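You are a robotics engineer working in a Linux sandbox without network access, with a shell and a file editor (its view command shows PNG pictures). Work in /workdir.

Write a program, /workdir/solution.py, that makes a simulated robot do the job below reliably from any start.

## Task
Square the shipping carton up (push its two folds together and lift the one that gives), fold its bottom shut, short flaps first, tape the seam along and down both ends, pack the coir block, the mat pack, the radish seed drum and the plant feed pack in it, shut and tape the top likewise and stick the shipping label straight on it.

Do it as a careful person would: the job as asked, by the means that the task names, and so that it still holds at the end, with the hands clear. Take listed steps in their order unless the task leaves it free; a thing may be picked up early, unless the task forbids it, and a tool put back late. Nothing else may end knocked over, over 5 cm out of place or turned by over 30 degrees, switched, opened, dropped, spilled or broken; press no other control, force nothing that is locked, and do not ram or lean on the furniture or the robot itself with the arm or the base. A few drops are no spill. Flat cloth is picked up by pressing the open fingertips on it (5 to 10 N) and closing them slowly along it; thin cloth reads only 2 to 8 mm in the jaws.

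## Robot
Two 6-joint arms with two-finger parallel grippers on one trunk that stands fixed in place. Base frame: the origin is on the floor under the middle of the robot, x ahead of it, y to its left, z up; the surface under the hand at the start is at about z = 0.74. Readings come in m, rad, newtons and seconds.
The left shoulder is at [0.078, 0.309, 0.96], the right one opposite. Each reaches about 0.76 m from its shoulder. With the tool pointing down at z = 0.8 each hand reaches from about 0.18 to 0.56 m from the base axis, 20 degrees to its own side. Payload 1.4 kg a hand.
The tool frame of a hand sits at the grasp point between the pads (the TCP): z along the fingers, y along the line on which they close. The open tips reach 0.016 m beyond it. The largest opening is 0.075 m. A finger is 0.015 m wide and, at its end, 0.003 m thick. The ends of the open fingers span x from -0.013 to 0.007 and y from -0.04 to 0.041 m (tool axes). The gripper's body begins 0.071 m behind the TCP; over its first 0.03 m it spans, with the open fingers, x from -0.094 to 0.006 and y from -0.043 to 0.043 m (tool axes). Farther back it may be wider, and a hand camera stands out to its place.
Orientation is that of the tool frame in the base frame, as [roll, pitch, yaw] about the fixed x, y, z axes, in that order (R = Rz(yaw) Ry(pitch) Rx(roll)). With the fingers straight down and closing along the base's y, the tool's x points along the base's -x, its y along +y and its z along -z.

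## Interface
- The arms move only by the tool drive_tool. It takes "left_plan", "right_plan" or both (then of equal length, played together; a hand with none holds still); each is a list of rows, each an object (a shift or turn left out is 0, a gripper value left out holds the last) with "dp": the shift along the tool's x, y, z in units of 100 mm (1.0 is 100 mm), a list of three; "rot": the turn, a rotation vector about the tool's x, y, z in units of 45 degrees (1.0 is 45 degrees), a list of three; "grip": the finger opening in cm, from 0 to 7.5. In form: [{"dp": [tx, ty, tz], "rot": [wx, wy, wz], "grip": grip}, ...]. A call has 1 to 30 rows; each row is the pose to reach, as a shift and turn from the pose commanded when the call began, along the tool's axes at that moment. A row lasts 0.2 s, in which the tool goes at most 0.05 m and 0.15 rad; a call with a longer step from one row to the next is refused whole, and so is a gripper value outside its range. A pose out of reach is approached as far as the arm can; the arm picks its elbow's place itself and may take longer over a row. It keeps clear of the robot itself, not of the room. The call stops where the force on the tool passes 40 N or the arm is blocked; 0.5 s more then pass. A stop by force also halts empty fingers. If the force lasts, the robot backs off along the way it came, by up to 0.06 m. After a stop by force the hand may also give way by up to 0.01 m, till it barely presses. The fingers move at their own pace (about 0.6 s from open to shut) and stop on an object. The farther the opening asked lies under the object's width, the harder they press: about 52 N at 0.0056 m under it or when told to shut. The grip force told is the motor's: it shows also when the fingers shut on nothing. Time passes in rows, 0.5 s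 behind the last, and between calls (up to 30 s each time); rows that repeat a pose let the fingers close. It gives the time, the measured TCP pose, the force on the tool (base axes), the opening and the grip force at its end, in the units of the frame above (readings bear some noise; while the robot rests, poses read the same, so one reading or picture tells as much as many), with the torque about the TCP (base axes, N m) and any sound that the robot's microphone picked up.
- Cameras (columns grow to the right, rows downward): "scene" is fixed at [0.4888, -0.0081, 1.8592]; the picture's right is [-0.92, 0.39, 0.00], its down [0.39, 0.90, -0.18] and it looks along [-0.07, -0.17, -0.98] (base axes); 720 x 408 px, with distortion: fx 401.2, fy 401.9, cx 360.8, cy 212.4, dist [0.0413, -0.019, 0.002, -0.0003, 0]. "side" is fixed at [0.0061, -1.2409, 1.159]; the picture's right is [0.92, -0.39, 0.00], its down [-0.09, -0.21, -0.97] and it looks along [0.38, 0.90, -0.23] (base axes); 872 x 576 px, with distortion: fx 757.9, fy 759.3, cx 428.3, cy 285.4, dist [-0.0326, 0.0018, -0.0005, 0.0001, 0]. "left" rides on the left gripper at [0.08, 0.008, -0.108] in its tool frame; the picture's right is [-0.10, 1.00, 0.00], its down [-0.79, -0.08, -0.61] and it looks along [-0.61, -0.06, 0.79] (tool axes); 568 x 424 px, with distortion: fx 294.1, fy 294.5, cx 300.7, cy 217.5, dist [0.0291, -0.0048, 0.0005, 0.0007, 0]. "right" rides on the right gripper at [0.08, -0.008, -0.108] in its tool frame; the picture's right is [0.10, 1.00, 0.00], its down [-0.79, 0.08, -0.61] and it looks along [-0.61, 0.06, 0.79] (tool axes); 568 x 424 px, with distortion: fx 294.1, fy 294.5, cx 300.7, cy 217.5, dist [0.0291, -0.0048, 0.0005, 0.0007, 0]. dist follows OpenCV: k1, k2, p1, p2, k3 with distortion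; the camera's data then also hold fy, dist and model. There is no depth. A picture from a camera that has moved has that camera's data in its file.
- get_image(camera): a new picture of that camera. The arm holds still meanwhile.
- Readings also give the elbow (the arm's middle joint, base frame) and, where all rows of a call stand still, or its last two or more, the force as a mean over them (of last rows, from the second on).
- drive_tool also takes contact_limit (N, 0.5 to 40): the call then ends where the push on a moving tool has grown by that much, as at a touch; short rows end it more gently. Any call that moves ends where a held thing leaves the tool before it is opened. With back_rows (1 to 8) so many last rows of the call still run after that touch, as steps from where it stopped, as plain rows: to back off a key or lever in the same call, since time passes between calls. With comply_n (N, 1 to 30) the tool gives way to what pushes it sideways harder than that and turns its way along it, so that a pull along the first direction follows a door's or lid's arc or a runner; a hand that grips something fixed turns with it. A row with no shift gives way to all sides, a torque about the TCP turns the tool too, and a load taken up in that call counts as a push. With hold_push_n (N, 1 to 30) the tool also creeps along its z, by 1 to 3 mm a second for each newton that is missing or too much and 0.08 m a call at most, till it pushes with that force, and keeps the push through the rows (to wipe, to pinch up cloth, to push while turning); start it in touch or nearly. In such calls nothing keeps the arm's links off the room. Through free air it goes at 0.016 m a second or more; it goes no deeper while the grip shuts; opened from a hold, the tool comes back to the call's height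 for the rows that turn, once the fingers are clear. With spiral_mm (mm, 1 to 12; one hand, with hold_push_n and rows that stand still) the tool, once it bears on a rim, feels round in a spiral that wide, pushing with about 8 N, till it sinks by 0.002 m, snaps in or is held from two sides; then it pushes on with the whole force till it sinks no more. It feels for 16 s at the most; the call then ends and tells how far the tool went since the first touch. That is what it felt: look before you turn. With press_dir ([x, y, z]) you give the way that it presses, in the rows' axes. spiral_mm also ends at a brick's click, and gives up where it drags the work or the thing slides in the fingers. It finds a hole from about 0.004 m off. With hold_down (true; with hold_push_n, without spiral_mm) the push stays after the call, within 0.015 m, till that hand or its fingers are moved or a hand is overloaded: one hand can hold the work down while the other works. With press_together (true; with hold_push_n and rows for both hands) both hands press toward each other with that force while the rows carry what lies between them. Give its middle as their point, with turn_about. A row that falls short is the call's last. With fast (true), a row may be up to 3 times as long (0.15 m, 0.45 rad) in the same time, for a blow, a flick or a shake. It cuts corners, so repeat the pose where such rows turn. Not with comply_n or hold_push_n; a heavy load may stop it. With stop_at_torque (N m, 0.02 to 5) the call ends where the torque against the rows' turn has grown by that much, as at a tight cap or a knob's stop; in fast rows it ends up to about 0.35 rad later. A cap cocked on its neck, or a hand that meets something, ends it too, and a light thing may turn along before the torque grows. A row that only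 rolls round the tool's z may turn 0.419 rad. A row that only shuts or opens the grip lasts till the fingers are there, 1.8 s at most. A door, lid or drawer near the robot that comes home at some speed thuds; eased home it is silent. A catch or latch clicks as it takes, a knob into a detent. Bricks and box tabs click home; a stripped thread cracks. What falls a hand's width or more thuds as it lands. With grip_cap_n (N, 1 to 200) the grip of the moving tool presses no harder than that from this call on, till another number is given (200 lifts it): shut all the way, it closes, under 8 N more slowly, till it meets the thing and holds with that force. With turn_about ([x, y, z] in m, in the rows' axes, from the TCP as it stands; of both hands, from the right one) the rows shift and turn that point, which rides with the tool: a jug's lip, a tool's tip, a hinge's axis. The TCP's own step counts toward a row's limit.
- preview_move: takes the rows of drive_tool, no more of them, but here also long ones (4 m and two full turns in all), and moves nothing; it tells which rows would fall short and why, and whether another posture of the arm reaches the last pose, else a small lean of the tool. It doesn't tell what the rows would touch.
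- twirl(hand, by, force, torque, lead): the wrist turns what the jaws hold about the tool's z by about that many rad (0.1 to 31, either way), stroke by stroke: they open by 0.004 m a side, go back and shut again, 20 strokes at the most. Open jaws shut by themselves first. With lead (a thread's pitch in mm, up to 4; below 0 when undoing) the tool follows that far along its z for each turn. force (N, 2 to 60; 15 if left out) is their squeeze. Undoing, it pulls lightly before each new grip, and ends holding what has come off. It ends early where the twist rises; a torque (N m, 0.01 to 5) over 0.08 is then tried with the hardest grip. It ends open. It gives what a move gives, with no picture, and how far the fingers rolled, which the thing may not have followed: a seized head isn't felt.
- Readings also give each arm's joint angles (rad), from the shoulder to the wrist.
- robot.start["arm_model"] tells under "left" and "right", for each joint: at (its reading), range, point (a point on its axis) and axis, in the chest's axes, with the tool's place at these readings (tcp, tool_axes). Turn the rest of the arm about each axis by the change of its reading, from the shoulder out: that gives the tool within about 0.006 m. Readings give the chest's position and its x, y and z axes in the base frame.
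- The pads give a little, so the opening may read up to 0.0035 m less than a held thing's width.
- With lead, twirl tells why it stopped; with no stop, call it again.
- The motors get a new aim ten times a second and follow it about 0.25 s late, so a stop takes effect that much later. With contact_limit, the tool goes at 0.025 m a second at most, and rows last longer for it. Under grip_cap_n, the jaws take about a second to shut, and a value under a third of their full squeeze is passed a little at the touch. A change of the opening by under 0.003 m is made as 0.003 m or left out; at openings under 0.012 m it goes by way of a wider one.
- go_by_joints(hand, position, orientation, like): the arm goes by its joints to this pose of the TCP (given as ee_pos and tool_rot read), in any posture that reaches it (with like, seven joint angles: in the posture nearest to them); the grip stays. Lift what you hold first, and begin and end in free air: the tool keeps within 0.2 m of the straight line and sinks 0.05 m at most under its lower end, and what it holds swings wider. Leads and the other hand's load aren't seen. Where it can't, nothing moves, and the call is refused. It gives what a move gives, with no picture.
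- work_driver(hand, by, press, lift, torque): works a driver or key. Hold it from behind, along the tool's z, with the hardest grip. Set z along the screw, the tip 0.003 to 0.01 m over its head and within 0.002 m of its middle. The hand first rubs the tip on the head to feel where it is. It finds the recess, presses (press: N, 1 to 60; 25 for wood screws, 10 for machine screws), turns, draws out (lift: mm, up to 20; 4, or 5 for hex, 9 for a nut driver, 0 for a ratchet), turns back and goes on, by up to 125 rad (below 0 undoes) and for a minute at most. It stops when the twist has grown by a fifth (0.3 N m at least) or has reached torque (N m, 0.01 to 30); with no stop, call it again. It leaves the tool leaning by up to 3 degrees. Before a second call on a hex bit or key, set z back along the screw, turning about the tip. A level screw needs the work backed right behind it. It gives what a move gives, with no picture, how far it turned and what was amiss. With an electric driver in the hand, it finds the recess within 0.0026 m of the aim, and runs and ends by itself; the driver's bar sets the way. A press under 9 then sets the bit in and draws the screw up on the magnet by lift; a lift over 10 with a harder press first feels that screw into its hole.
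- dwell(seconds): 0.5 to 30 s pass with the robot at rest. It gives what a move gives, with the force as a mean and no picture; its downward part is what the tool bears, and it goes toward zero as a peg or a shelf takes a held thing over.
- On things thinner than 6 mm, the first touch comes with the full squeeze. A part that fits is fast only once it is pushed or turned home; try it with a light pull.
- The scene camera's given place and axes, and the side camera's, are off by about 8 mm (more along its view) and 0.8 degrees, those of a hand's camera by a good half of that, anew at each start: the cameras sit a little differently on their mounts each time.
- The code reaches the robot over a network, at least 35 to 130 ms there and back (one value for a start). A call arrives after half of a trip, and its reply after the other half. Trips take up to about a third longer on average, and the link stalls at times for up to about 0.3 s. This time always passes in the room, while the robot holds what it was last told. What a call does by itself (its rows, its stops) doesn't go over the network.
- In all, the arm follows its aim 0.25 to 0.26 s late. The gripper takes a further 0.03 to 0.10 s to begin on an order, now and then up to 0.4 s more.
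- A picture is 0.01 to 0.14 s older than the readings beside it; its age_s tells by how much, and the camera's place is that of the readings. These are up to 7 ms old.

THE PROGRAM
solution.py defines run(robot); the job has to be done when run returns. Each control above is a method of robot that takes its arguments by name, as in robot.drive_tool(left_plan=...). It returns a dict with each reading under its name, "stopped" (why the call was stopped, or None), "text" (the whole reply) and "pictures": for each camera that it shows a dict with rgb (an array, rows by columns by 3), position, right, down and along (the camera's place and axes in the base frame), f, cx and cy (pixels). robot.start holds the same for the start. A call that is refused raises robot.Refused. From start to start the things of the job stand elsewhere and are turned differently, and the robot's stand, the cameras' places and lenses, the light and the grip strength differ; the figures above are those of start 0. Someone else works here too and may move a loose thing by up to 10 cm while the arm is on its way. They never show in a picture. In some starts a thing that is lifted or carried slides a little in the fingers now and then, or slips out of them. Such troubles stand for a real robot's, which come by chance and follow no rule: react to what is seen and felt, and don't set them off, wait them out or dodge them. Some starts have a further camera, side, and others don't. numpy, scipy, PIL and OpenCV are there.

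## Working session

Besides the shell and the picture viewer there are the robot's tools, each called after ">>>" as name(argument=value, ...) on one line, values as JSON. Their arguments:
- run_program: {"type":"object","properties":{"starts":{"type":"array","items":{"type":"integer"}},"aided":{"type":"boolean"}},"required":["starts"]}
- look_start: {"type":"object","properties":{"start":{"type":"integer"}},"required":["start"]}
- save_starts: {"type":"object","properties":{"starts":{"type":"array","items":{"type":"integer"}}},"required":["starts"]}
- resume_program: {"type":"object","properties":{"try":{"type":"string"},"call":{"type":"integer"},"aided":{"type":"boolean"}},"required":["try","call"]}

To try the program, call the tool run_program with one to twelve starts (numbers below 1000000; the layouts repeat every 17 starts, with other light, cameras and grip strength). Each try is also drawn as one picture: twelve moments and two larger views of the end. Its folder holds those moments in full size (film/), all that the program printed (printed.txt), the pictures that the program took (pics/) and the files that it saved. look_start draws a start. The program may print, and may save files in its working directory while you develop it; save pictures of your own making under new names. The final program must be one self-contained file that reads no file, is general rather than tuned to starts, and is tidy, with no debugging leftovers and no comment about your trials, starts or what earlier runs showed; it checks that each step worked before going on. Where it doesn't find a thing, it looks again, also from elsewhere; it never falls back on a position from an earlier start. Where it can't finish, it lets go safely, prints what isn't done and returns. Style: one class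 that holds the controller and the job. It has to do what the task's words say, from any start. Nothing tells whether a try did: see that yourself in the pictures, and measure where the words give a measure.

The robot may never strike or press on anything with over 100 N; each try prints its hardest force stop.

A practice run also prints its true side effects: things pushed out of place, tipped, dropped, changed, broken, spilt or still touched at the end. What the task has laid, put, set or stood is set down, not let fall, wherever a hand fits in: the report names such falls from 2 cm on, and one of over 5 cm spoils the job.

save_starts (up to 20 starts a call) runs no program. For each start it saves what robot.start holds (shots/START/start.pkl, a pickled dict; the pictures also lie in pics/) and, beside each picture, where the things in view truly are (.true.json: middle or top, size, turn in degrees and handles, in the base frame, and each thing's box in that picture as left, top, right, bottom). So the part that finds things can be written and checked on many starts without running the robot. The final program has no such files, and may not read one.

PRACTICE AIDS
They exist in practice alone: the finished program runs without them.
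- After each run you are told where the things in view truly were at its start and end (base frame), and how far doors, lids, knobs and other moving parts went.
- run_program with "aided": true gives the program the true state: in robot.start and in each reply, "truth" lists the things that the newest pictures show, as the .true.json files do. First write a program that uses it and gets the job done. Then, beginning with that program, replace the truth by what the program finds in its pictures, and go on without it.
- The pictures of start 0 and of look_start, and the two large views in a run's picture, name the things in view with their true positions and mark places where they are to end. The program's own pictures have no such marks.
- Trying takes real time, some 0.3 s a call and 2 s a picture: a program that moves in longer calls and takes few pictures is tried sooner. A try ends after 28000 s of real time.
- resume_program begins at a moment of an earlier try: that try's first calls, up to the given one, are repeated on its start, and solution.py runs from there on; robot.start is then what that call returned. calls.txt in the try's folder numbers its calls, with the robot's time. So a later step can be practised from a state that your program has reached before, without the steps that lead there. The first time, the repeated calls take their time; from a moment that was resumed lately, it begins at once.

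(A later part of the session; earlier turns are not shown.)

```bash
cd /workdir && for f in runs/10[36]_*/log.txt runs/09[4789]_*/log.txt; do n=$(echo $f | cut -d/ -f2); s=${n#*start}; echo "L$((s%17)) $n $(grep "spot tabl" $f | tail -1 | cut -c13-150)"; done | sort -V | awk '{printf "%s%s", $0, (NR%2?"   |   ":"\n")}'; sed -n 25,48p src/25_looks.py; grep -n "def search" -A45 src/25_looks.py
```

```text
L0 097_start34  0.68/0.5 at 595,-145 2   |   L0 099_start51  0.71/0.5 at 592,-137 2
L0 103_start68  0.80/0.7 at 594,-134 2   |   L0 106_start85  0.86/0.7 at 591,-138 1
L1 094_start18  0.70/0.5 at 668,42 14   |   L1 097_start18  0.70/0.5 at 666,43 14
L1 097_start35  0.63/0.4 at 499,-444 -31   |   L1 098_start52  0.77/0.6 at 666,43 14
L1 098_start69  0.81/0.7 at 670,45 14   |   L1 099_start86  0.74/0.6 at 670,43 14
L1 099_start103  0.84/0.8 at 668,39 14   |   L1 099_start120  0.69/0.5 at 670,37 14
L2 097_start36  0.69/0.5 at 538,-59 5   |   L2 099_start53  0.83/0.7 at 535,-57 6
L2 103_start70  0.77/0.6 at 533,-64 6   |   L3 097_start37  0.80/0.6 at 534,-50 10
L3 099_start54  0.81/0.7 at 536,-50 10   |   L3 103_start71  0.75/0.6 at 537,-54 10
L4 094_start21  0.90/0.8 at 626,-224 -9   |   L4 097_start38  0.70/0.5 at 624,-229 -9
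L4 099_start55  0.79/0.7 at 622,-225 -10   |   L4 106_start72  0.88/0.8 at 622,-229 -10
L5 094_start39  0.80/0.7 at 584,-77 -2   |   L5 099_start56  0.73/0.5 at 583,-80 -2
L5 106_start73  0.82/0.7 at 579,-78 -2   |   L6 097_start40  0.76/0.6 at 693,-56 9
L6 098_start40  0.76/0.6 at 693,-56 9   |   L6 098_start57  0.83/0.7 at 687,-51 10
L6 098_start74  0.84/0.7 at 691,-50 9   |   L6 099_start91  0.81/0.7 at 687,-52 10
L6 099_start108  0.65/0.4 at 579,28 10   |   L6 099_start125  0.85/0.8 at 578,30 9
L7 097_start41  0.65/0.4 at 553,-65 -1   |   L7 103_start58  0.79/0.7 at 551,-63 -0
L7 106_start75  0.65/0.5 at 550,105 -0   |   L8 094_start42  0.70/0.6 at 455,252 30
L8 103_start59  0.63/0.4 at 469,269 32   |   L8 106_start76  0.81/0.7 at 482,275 30
L9 094_start43  0.70/0.5 at 649,151 14   |   L9 103_start60  0.87/0.8 at 650,151 14
L9 106_start77  0.88/0.8 at 649,151 14   |   L10 094_start27  0.87/0.8 at 590,41 7
L10 098_start44  0.79/0.7 at 588,43 7   |   L10 103_start61  0.87/0.8 at 589,43 7
L10 106_start78  0.63/0.4 at 590,35 7   |   L11 094_start45  0.87/0.8 at 651,-268 -12
L11 103_start62  0.76/0.6 at 653,-266 -12   |   L11 106_start79  0.78/0.6 at 650,-264 -12
L12 094_start46  0.83/0.7 at 594,-87 2   |   L12 103_start63  0.89/0.8 at 591,-79 1
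L12 106_start80  0.88/0.8 at 590,-85 1   |   L13 094_start30  0.71/0.5 at 549,-29 -5
L13 097_start47  0.80/0.7 at 555,-31 -5   |   L13 103_start64  0.86/0.8 at 554,-30 -5
L13 106_start81  0.80/0.7 at 549,-32 -5   |   L14 094_start31  0.87/0.8 at 518,-74 -8
L14 097_start48  0.86/0.8 at 516,-72 -7   |   L14 103_start65  0.82/0.7 at 521,-78 -7
L14 106_start82  0.86/0.7 at 518,-72 -7   |   L15 094_start49  0.74/0.5 at 555,-385 -34
L15 094_start66  0.85/0.8 at 661,123 10   |   L15 097_start66  0.85/0.8 at 663,122 11
L15 098_start66  0.85/0.8 at 662,122 10   |   L15 098_start83  0.75/0.6 at 551,-385 -34
L15 098_start100  0.87/0.8 at 665,118 11   |   L15 098_start117  0.85/0.8 at 664,115 11
L15 099_start83  0.75/0.6 at 551,-385 -34   |   L16 097_start50  0.84/0.8 at 586,20 5
L16 103_start67  0.62/0.4 at 588,24 5   |   L16 106_start84  0.82/0.7 at 585,23 5
    return rim(length, width, 0.004) @ rot(Y, -55).T + vec(0.095, 0, 0.132)


# For each kind of thing, the colours that points on it show; a minus means any other colour.
LOOKS = {
    "leaflet": [("white", np.vstack([on_easel(0.28, 0.38), on_easel(0.318, 0.412)])), ("-white", on_easel(0.345, 0.44))],
    "carton": [("card", np.vstack([rim(0.2, 0.14, 0), rim(0.33, 0.23, 0), rim(0.357, 0.25, 0)])),
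               ("-card", np.vstack([rim(0.372, 0.264, 0), rim(0.39, 0.28, 0)]))],
    "table": [("table", np.vstack([rim(*TABLE * part - 0.01, 0) for part in (0.6, 0.9, 1)])),
              ("-table", np.vstack([rim(*TABLE + more, 0) for more in (0.01, 0.06)]))],
    "feeder": [("white", rim(0.102, 0.071, 0.075, at=-0.03)), ("-white", rim(0.114, 0.083, 0.075, at=-0.03)),
               ("dark", rim(0.112, 0.114, 0.075)[7:]), ("white", rim(0.03, 0.04, 0.075, at=-0.015))],
    "gun": [("green", rim(0.112, 0.016, 0.012, -0.012)), ("green", circle(0.028, 0.029, ROLL)), ("orange", circle(0.042, 0.025, ROLL))],
    "coir block": [("brown", rim(0.081, 0.048, 0.004, 0.031)), ("white", rim(0.054, 0.033, 0.032))],
    "mat pack": [("white", rim(0.09, 0.038, 0.028)), ("white green", rim(0.091, 0.046, 0.003, 0.028)),
                 ("-white dark", rim(0.108, 0.064, 0.028))],
    "radish seed drum": [("red", np.vstack([circle(0.012, 0.044), circle(0.023, 0.044)])), ("-red", circle(0.03, 0.04))],
    "plant feed pack": [("yellow", rim(0.033, 0.033, 0.042)), ("yellow orange", rim(0.037, 0.037, 0.003, 0.041)),
                        ("-yellow", rim(0.048, 0.048, 0.042))]}


SURE = {"leaflet": 0.5, "carton": 0.72, "table": 0.45, "feeder": 0.72, "gun": 0.72,
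        "coir block": 0.66, "mat pack": 0.66, "radish seed drum": 0.72, "plant feed pack": 0.66}

121:def search(views, looks, z, allowed, yaws=range(0, 360, 15)):
122-    """The pose at which the pictures look most like a thing, among the places that are allowed."""
123-    random, (colour, points) = np.random.default_rng(3), looks[0]
124-    size = max(norm(part[:, :2]).max() for _, part in looks)
125-    x, y = grid(np.arange(0, 1.2, 0.005), np.arange(-0.9, 0.9, 0.005))
126-    seeds = np.c_[x, y, 0 * x + z + points[0, 2]]
127-    seeds = seeds[likeness(views, [(colour, ZERO[None])], np.c_[seeds, x])[0] > 0.5]
128-    if not len(seeds):
129-        return Record(p=ZERO, score=0, seen=0)
130-    yaw = random.choice(yaws, 40000)
131-    poses = np.c_[random.choice(seeds, 40000) - apply(rot(Z, yaw), random.choice(points, 40000)), yaw]
132-    poses[:, 2] = z
133-    poses = poses[allowed(poses[:, :3])][:5000]
134-    if len(poses) < 8:
135-        return Record(p=ZERO, score=0, seen=0)
136-    for step, kept in zip(np.geomspace(0.004 + size / 15, 0.0004, 9), (24, 12, 8, 4, 4, 4, 4, 4, 1)):
137-        score, seen = likeness(views, looks, poses)
138-        order = np.argsort(-score * allowed(poses[:, :3]))
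139-        best = poses[order[:kept]]
140-        poses = np.vstack([best, random.choice(best, 60 * kept) + random.normal(0, step, (60 * kept, 4)) * (1, 1, 0, 1 / size / DEG)])
141-    return Record(p=best[0, :3], R=rot(Z, best[0, 3]), score=score[order[0]], seen=seen[order[0]])
142-
143-
144-def trace(view, good):
145-    """The pose near a known one at which the silhouette of one of the goods is sharpest; shadows are soft and do not mislead it."""
146-    boxes, turns, rises = solid(good), 4, 5 * int(unit(view.p - good.p)[2] < 0.55)
147-    if is_round(good):
148-        boxes, turns = [Box(boxes[0].centre, boxes[0].half * (0.98, 0.26, 1), rot(Z, angle)) for angle in range(0, 180, 30)], 0
149-    which, local, normal = outline(view, boxes, 0.004)
150-    points, best = spots(boxes, which, local) - good.p, np.zeros(4)
151-
152-    def sharpness(moves):
153-        pixels = project(view, (good.p + moves[:, :3])[:, None] + points @ rot(Z, -moves[:, 3]))
154-        outer, inner = (sample(view.tints, pixels + side * normal) for side in (1.5, -1.5))
155-        shown = sample(view.open, pixels + 3 * normal)
156-        return (np.tanh(norm(outer - inner) ** 2 / 0.025) * shown).sum(1) / np.maximum(shown.sum(1), 0.6 * len(points))
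157-
158-    if not len(points):
159-        return None
160-    for step, count in ((vec(0.0015, 0.0015, 0.0015, 3), 14), (vec(0.0004, 0.0004, 0.0003, 0.6), 4)):
161-        moves = best + step * np.column_stack(grid(*[range(-n, n + 1) for n in (count, count, rises, turns)]))
162-        score = np.concatenate([sharpness(some) for some in np.array_split(moves, 20)])
163-        best = moves[score.argmax()]
164-    return changed(good, p=good.p + best[:3], R=rot(Z, best[3]) @ good.R, score=score.max())
```

```bash
cd /workdir && cat > ge.py <<'E'
import re,glob,sys,numpy as np
out=[]
for f in sorted(glob.glob('runs/10[36]_*/log.txt')+glob.glob('runs/09[4789]_*/log.txt')):
    rows=[]
    for l in open(f):
        m=re.match(r'\s*(\d+) (\d+)s ([LR]) (\S+) e(\S+) r\S+ F(\S+) g(\d+)\s*$',l)
        if m: rows.append((int(m[1]),m[3],np.array(eval(m[4])),np.array(eval(m[5])),int(m[7])))
    for a,b,c in zip(rows,rows[1:],rows[2:]):
        if a[1]==b[1]==c[1] and b[0]==a[0]+1 and c[0]==b[0]+1 and b[4]>=58 and c[4]<b[4]-8 and a[2][2]<830 and np.linalg.norm(a[2]-b[2])<60:
            out.append((np.linalg.norm(a[3]),f.split('/')[1],a[0],a[3],b[3],b[4],c[4]))
out.sort(key=lambda o:-o[0])
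print(len(out))
for o in out[:25]: print(*o)
print(np.percentile([o[0] for o in out],[50,90,99]))
E
python3 ge.py
```

```text
776
29.017236257093817 106_start75 170 [ 7 -8 27] [ 7 -8 25] 60 0
27.676705006196094 098_start52 269 [ 6  1 27] [ 9  3 24] 73 0
27.676705006196094 098_start52 319 [ 6  1 27] [ 7  2 24] 73 0
16.15549442140351 097_start50 127 [ 2  1 16] [  5   1 -14] 75 0
14.628738838327793 098_start66 151 [ -6  -3 -13] [ -6  -3 -15] 73 39
13.92838827718412 099_start91 292 [-13   3  -4] [-12   3  -5] 75 50
12.569805089976535 097_start34 514 [ 1  6 11] [-1 -2  0] 74 49
12.041594578792296 103_start62 607 [ -6   3 -10] [ 1 -1 -5] 73 49
11.74734012447073 099_start56 471 [-4  1 11] [-4  2  9] 75 17
11.313708498984761 097_start34 373 [ 0  8 -8] [-3  3 -3] 60 22
10.954451150103322 099_start51 757 [ 4 -2 10] [ 5 -1 10] 59 22
10.816653826391969 094_start42 612 [-6  0  9] [  2   0 -11] 75 53
10.677078252031311 097_start34 688 [ 1  7 -8] [ 1  2 -6] 59 22
10.63014581273465 097_start34 767 [ 0  8 -7] [-2  5 -7] 59 22
10.246950765959598 098_start52 349 [ 2 -1 10] [-2 -2 -1] 75 52
9.695359714832659 097_start34 592 [-3  6 -7] [-1  2 -7] 75 39
8.774964387392123 097_start37 748 [-5 -6 -4] [3 2 2] 62 43
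8.54400374531753 097_start35 1096 [ 6 -1  6] [-2  2 -3] 73 52
8.306623862918075 103_start67 85 [-2  8  1] [ 0  0 -1] 74 40
7.874007874011811 097_start34 566 [3 7 2] [-2  0 -6] 75 48
7.54983443527075 106_start82 729 [-5 -4 -4] [1 0 1] 63 43
7.483314773547883 097_start37 107 [4 2 6] [ 2 -2 -5] 73 50
7.211102550927978 103_start58 549 [6 0 4] [3 0 3] 74 52
7.0710678118654755 094_start31 646 [-5  4 -3] [-2  2 -2] 61 22
7.0710678118654755 094_start45 130 [ 5 -3  4] [ 3 -1  0] 75 49
[ 3.          5.38516481 11.82090374]
```

```bash
cd /workdir && grep -n "settle(" src/*.py | grep -v "def "; grep -n "TROUBLE\|^>>" runs/106_start78/log.txt | head -30 | cut -c1-200
```

```text
src/60_carton.py:184:        self.settle(*SIDE)
src/70_tape.py:102:        self.settle("right")
src/70_tape.py:134:            self.settle("right")
src/75_goods.py:26:        self.settle(hand)
src/75_goods.py:206:        self.settle(hand)
src/78_label.py:66:        self.settle(hand)
src/78_label.py:75:        self.settle(hand)
57:>> moving the mat pack aside
84:>> moving the radish seed drum aside
112:>> moving the plant feed pack aside
123:TROUBLE a move was cut short: stopped in row 7 (right hand): the held thing left the tool; the commanded pose is now the measured one relocate:1957 put_down:1859 move:696 play:2339 play:720 send:2
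147:>> laying the tape gun ready
157:TROUBLE a move was cut short: stopped in row 5 (right hand): the held thing left the tool; the commanded pose is now the measured one shift_gun:1668 take_gun:1613 move:696 play:2339 play:720 send:
188:>> laying the tape gun ready
216:>> sliding the carton
239:>> squaring the carton
290:>> standing the carton bottom up at -90 degrees
325:>> standing the carton bottom up at -90 degrees
359:>> folding the bottom's short flaps
406:>> standing the carton bottom up at -24 degrees
439:>> folding the bottom's long flaps
474:>> taping the bottom
598:>> tipping the carton onto its end
629:>> tipping the carton onto its bottom
660:>> standing the carton top up at -90 degrees
695:>> packing the mat pack
727:>> packing the coir block
757:>> packing the radish seed drum
783:>> folding the top's short flaps
822:>> standing the carton top up at -24 degrees
849:>> folding the top's long flaps
878:>> taping the top
976:>> putting the tape gun back
996:>> sticking the label on
1025:>> sticking the label on
```

```bash
cd /workdir && cat src/78_label.py; cat ed.py | head -40
```

```text
    # ------------------------------------------------------------ the label

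    @staticmethod
    def peel_poses(middle, R, bend, azimuth, flip):
        """Tool poses that pinch the end of a flat label, bent up by bend, and peel it off."""
        bend, azimuth, flip = (np.reshape(a, (-1, 1)) for a in (bend, azimuth, flip))
        chord = (bend + 10 * cos(bend)) * vec(0.03, 0.19, 0.4, 0.7, 1, 1)
        span = LABEL[0] - vec(0.013, 0.015, 0.015, 0.014, 0.013, 0.013)
        tip = np.stack([LABEL[0] / 2 - span * cos(chord), -np.clip(azimuth / 1600, -0.025, 0.025) + 0 * chord,
                        span * sin(chord) + vec(0, 0, 0, 0, 0, 0.04)], -1)
        tool = R @ rot(Y, bend + 0 * chord) @ rot(Z, azimuth) @ np.column_stack([Y, Z, X]) @ rot(Z, flip)
        return middle + tip @ R.T - tool @ TIP, tool

    def label_plans(self, place):
        """Grasps that serve both at the feeder and on the carton. The fingers come from above or along their own line."""
        feeder, lid, (bend, back) = self.things["feeder"], self.lid(), grid(range(20, 66, 5), (0.015, 0))
        for hand, azimuth, flip in product(SIDE, range(-70, 71, 10), (0, 180)):
            cost = ((bend - 35) / 25) ** 2 + (azimuth / 60) ** 2 - back / 0.03
            p, R = self.peel_poses(feeder.p + feeder.R @ vec(-0.026, 0, FEEDER[2]), feeder.R, bend, azimuth, flip)
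            above = p[:, 0] + np.where(back[:, None], 0.035 * Z - back[:, None] * feeder.R[:, 0], -0.04 * R[:, 0, :, 2])
            with suppress(Trouble):
                take = self.rate(hand, np.hstack([above[:, None], p]), np.hstack([R[:, :1], R]), 0.055, cost, ("feeder",), ("arm",))[0]
                put = self.rate(hand, *self.peel_poses(place + 0.01 * lid.R[:, 0], lid.R, bend, azimuth, flip), 0.02, cost, ("carton",), ("arm",))[0]
                yield Record(cost=take.cost + put.cost, gap=take.gap, hand=hand, place=place, take=take.ways, put=put.ways,
                             opening=min(0.04 / sin(bend[take.index]), 0.065) if back[take.index] else 0.025 + 0.026 * sin(bend[take.index]))

    def press_pose(self, hand, points):
        """Poses of two fingertips that press on points of the lid."""
        way, tilt, flip = (a[:, None] for a in grid(range(-120, 121, 15), range(0, 61, 10), (0, 180)))
        R = self.lid().R @ leaning(way, tilt + np.zeros(len(points)), way + flip)
        return self.rate(hand, points + 0.003 * Z - R @ TIP, R, 0.036, (sin(way) ** 2 + (tilt / 40) ** 2)[:, 0], ("carton",))[0].ways

    def nudge_feeder(self):
        """Pushes the feeder a little outward, by the straight edges of the open fingers, to make room for the hand."""
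        self.hunt("feeder")
        feeder = self.things["feeder"]
        hand, out = self.nearer_hand(feeder.p), feeder.R[:, 1] * np.sign(feeder.R[:, 1] @ feeder.p)
        above, beside, touch = (by_tip(feeder.p - away * out + height * Z, leaning(heading(out), 10, heading(-out)), 0.075)
                                for away, height in ((0.087, 0.1), (0.082, 0.025), (0.067, 0.025)))
        self.travel(**{hand: above})
        self.move(0.05, **{hand: [beside, touch]})
        self.nudged, self.missed = True, "feeder"
        for force in np.arange(0, 26, 1.3):
            self.move(0.03, **{hand: touch._replace(p=touch.p + 0.03 * out, push=force * out)})
            if (self.pose(hand).p - touch.p) @ out > 0.033:
                break
        self.move(0.05, **{hand: [touch, above]})

    def stick_label(self):
        plans = sorted(self.label_plans(self.lid().at(0, 0.02, CARD / 2)), key=lambda plan: plan.cost)
        if not self.nudged and not any(plan.gap > 0.003 for plan in plans):
            return self.nudge_feeder()
        best = cheapest(lambda plan: self.rehearse(Packer.lay_label, plan, plan.cost), plans[self.tries["sticking the label on"] // 3:][:8])
        log('   label', best.choice.hand, best.choice.cost, best.cost, best.room, best.gap, best.apart, best.choice.opening, best.why)
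        self.lay_label(best.choice)

    def lay_label(self, plan):
        """One hand peels the label off and rolls it onto the carton; the other holds it there and presses it on."""
        lid, feeder, place = self.lid(), self.things["feeder"], plan.place
        hand, other, (above, first, second, *peel) = plan.hand, OTHER[plan.hand], plan.take
        self.stow(other)
        self.travel(**{hand: above._replace(grip=plan.opening)})
        self.confirm("feeder", hand)
        self.move(0.04, **{hand: first})
        self.settle(hand)
        self.set_grip(hand, 0.68 * plan.opening)
        self.move(0.04, **{hand: second._replace(grip=0.012)})
        self.set_grip(hand, 0)
        self.move(0.04, **{hand: peel})
        self.peeled = True
        loose = feeder.p + feeder.R @ vec(0.02, 0, FEEDER[2] + 0.06)
        self.arms[hand].held = np.r_[(loose - peel[-1].p) @ peel[-1].R, 0.045][None]
        self.travel(**{hand: plan.put[-1]})
        self.settle(hand)
        self.move(0.03, **{hand: plan.put[-2:0:-1]})
        self.arms[hand].held = np.zeros((0, 4))
        above, way = self.press_pose(other, place + 0.03 * lid.R[:, 0] + vec(0.03, 0)[:, None] * Z)
        self.travel(**{other: above._replace(grip=0.036)})
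        self.move(0.05, **{other: [way, way._replace(push=-10 * Z)]})
        self.set_grip(hand, 0.015)
        self.shift(hand, -0.04 * lid.R[:, 0], 0.03)
        self.stow(hand)
        self.lift_off(other, 0.015)
        dabs = self.press_pose(other, place + np.linspace(0.05, -0.05, 9)[:, None] * lid.R[:, 0])
        self.travel(**{other: dabs[0]._replace(p=dabs[0].p + 0.015 * Z)})
        self.move(0.07, **{other: [Way(way.p + up * Z, way.R, None, -force * Z) for way in dabs
                                   for up, force in ((0.01, 0), (0, 0), (0, 9), (0, 0), (0.01, 0))]})
        self.lift_off(other)

    def find_label(self, views):
        """The label, if it lies on the lid."""
        lid = self.lid()
        found = search(views, [("white", rim(*LABEL - 0.006, 0)), ("-white", rim(*LABEL + 0.01, 0))], lid.p[2] + CARD / 2,
                       lambda p: norm(p - lid.p) < 0.08)
        log('   check label', found.score, found.score and ((found.p - lid.p) @ lid.R).round(3), found.score and wrap(heading(found.R[:, 0]) - lid.yaw, 180))
        return found if found.score > 0.76 else None
import glob
def sub(old,new,n=1):
    F=[f for f in glob.glob('/workdir/src/*.py')+['/workdir/dev.py'] if old in open(f).read()]
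    c=sum(open(f).read().count(old) for f in F)
    if c!=n: print('!!! MATCHES',c,old[:70]); return
    for f in F: t=open(f).read(); open(f,'w').write(t.replace(old,new))
def put(name,new):
    """replaces a whole def"""
    import re
    for f in glob.glob('/workdir/src/*.py'):
        t=open(f).read(); m=re.search(r'^( *)def '+name+r'\(.*\n((\1 .*)?\n)*',t,re.M)
        if m:
            old=m.group(0).rstrip('\n'); new=new.strip('\n')
            open(f,'w').write(t.replace(old,new) if new else t.replace(m.group(0),'')); return
    print('!!! NO DEF',name)
```

```bash
cd /workdir && cat > e107.py <<'E'
from ed import *
sub('''            on_table = self.inside_table(p) > -0.02 if''','''            on_table = self.inside_table(p, (0.02, 0.2)) > 0 if''')
put('inside_table','''
    def inside_table(self, points, margins=0.0):
        return (TABLE / 2 + margins - np.abs((points - self.table.p) @ self.table.R)[..., :2]).min(-1)
''')
sub('''            self.things.pop(name, None)
            self.hunt(name)
''','''            self.things.pop(name, None)
            self.hunt(name)
        for name in ("gun", "feeder"):
            along = (self.things[name].p - self.table.p) @ self.table.R[:, 1]
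            self.table.p = self.table.p + np.sign(along) * max(abs(along) + 0.08 - TABLE[1] / 2, 0) * self.table.R[:, 1]
''')
sub('''        opening = self.arms[hand].grip
        self.settle(hand)
        self.set_grip(hand, 0, force)
        if abs(self.gap(hand) - width) > 0.008:
''','''        opening = self.arms[hand].grip
        if self.pose(hand).p[2] < self.aim(hand).p[2] + 0.013:
            self.settle(hand)
            self.set_grip(hand, 0, force)
        if abs(self.gap(hand) - width) > 0.008:
''')
sub('''"""The best pose to pinch one of the goods near its top; hold is the pose once the pads have squared it."""''',
    '''"""The best pose to pinch one of the goods near its top; hold is the pose in its axes, once the pads have squared it."""''')
sub('''        return changed(best, hand=hand, hold=by_tip(tip[k], leaning(yaw[k], tilt[k], yaw[k])))
''','''        return changed(best, hand=hand, hold=by_tip((tip[k] - good.p) @ good.R, good.R.T @ leaning(yaw[k], tilt[k], yaw[k])))
''')
sub('''        hold = Way((hold.p - good.p) @ good.R, good.R.T @ hold.R)
''','')
sub('''        arc = [pinch.hold._replace(p=pinch.hold.p + sin(angle) * side + (cos(angle) - 1) * radius * Z) for angle in (0, 25, 50, 72)]
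''','''        arc = [self.holding(hand, changed(good, p=good.p + sin(angle) * side + (cos(angle) - 1) * radius * Z)) for angle in (0, 25, 50, 72)]
''')
sub('''    def put_down(self, hand, place):
        arm = self.arms[hand]
        way = Way(place.p + place.R @ arm.load.p, place.R @ arm.load.R)
''','''    def holding(self, hand, place):
        """The pose of a hand that has its load at a place."""
        load = self.arms[hand].load
        return Way(place.p + place.R @ load.p, place.R @ load.R)

    def put_down(self, hand, place):
        arm, way = self.arms[hand], self.holding(hand, place)
        arm.load.thing = place
''')
put('relocate','''
    def free_spot(self, hand, good, hold, taker=None):
        """Where to set down one of the goods that is held so: clear of the work, and handy for the hand that is to take it next."""
        name, size = good.kind, good.size
        x, y = grid(np.arange(0.2, 0.8, 0.025), np.arange(-0.8, 0.81, 0.025))
        spots = np.c_[x, y, 0 * x + self.table_z]
        spots = spots[norm(spots - arm_foot(hand)) < 0.7]
        around = spots[:, None] + np.vstack([circle(norm(size[:2]) / 2, height)[::3] for height in (0.005, size[2])])
        gap = np.min([self.free_room(around, (name,)).min(1), self.zone_gap(around).min(1),
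                      *[norm(spots - self.things[other].p) - 0.085 for other in GOODS if other in self.things and other != name]], 0)
        away = (spots - arm_foot(taker or hand))[:, :2]
        cost = 6 * np.maximum(1 - gap / 0.04, 0) ** 2 + ((norm(away) - 0.36) / 0.12) ** 2 + 2 * norm(spots - good.p)
        cost += (np.maximum(-SIDE[hand] * spots[:, 1], 0) / 0.1) ** 2
        k, turn = grid(np.argsort(cost + 50 * np.maximum(norm(spots - arm_foot(hand)) - 0.65, 0))[:60], range(-60, 61, 15))
        turns = rot(Z, heading(away[k]) - heading(-hold.R[:, 0]) + turn)
        p, R = (spots[k] + turns @ hold.p)[:, None] + vec(ZERO, 0.05 * Z), turns[:, None] @ ([hold.R] * 2)
        put = self.rate(hand, p, R, 0.075, cost[k] + (turn / 70) ** 2, ("table",), (name, "arm"), ample=0.02)[0]
        return changed(put, place=changed(good, p=spots[k[put.index]], R=turns[put.index]))

    def relocate(self, name, taker=None):
        def plan(hand):
            pinch = self.pinch(hand, name)
            put = self.free_spot(hand, self.things[name], pinch.hold, taker)
            return changed(put, cost=pinch.cost + put.cost, pinch=pinch, balls=np.vstack([pinch.balls, put.balls]))

        best = cheapest(plan, SIDE)
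        log('   relocate', best.pinch.hand, best.place.p, best.cost, best.pinch.cost, best.pinch.gap)
        self.make_way(OTHER[best.pinch.hand], best.balls)
        self.pick(name, best.pinch)
        self.put_down(best.pinch.hand, best.place)
        self.moved.add(name)
''')
sub('''                self.put_down(hand, arm.load.thing)
        self.stow(*sorted''','''                thing = arm.load.thing
                self.put_down(hand, self.free_spot(hand, thing, arm.load).place if thing.kind in GOODS else thing)
        self.stow(*sorted''')
sub('''        carton, gun, end = self.things["carton"], self.things["gun"], 1 if self.taped else -1
''','''        if any(arm.load for arm in self.arms.values()):
            return "emptying the hands", self.recover
        carton, gun, end = self.things["carton"], self.things["gun"], 1 if self.taped else -1
''')
sub("After a step has gone wrong: puts back what is still held","After a step has gone wrong: sets down what is still held")
E
python3 e107.py
python3 - <<'E'
import re,glob,numpy as np
# how far from the table's ends do gun and feeder lie
for f in sorted(glob.glob('/workdir/runs/10[36]_*/log.txt')):
    t=open(f).read(); t=t[:t.find('>>')]
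    tb=re.findall(r'spot tabl \S+ at (\S+),(\S+) (\S+)',t)[-1]; g=re.findall(r'spot gun \S+ at (\S+),(\S+) (\S+)',t)
    if g:
        a=np.radians(float(tb[2])); d=np.array(g[-1][:2],float)-np.array(tb[:2],float)
        print(f.split('/')[3][9:], round(d@[-np.sin(a),np.cos(a)]),end=' | ')
E
```

```text
59 -360 | 61 -426 | 63 -429 | 67 -469 | 68 -370 | 71 -410 | 75 -640 | 76 -357 | 77 -397 | 80 -412 | 84 -481 | 85 -347 | 
```

```bash
cd /workdir && export OMP_NUM_THREADS=1 && ./mk - && timeout 560 ./dry.py 9 2>&1 | grep -i ">>\|TROUBLE\|EXC\|error\|packed\|Stopped" | cut -c1-160 | head -40
```

```text
The carton is packed, taped and labelled.
```

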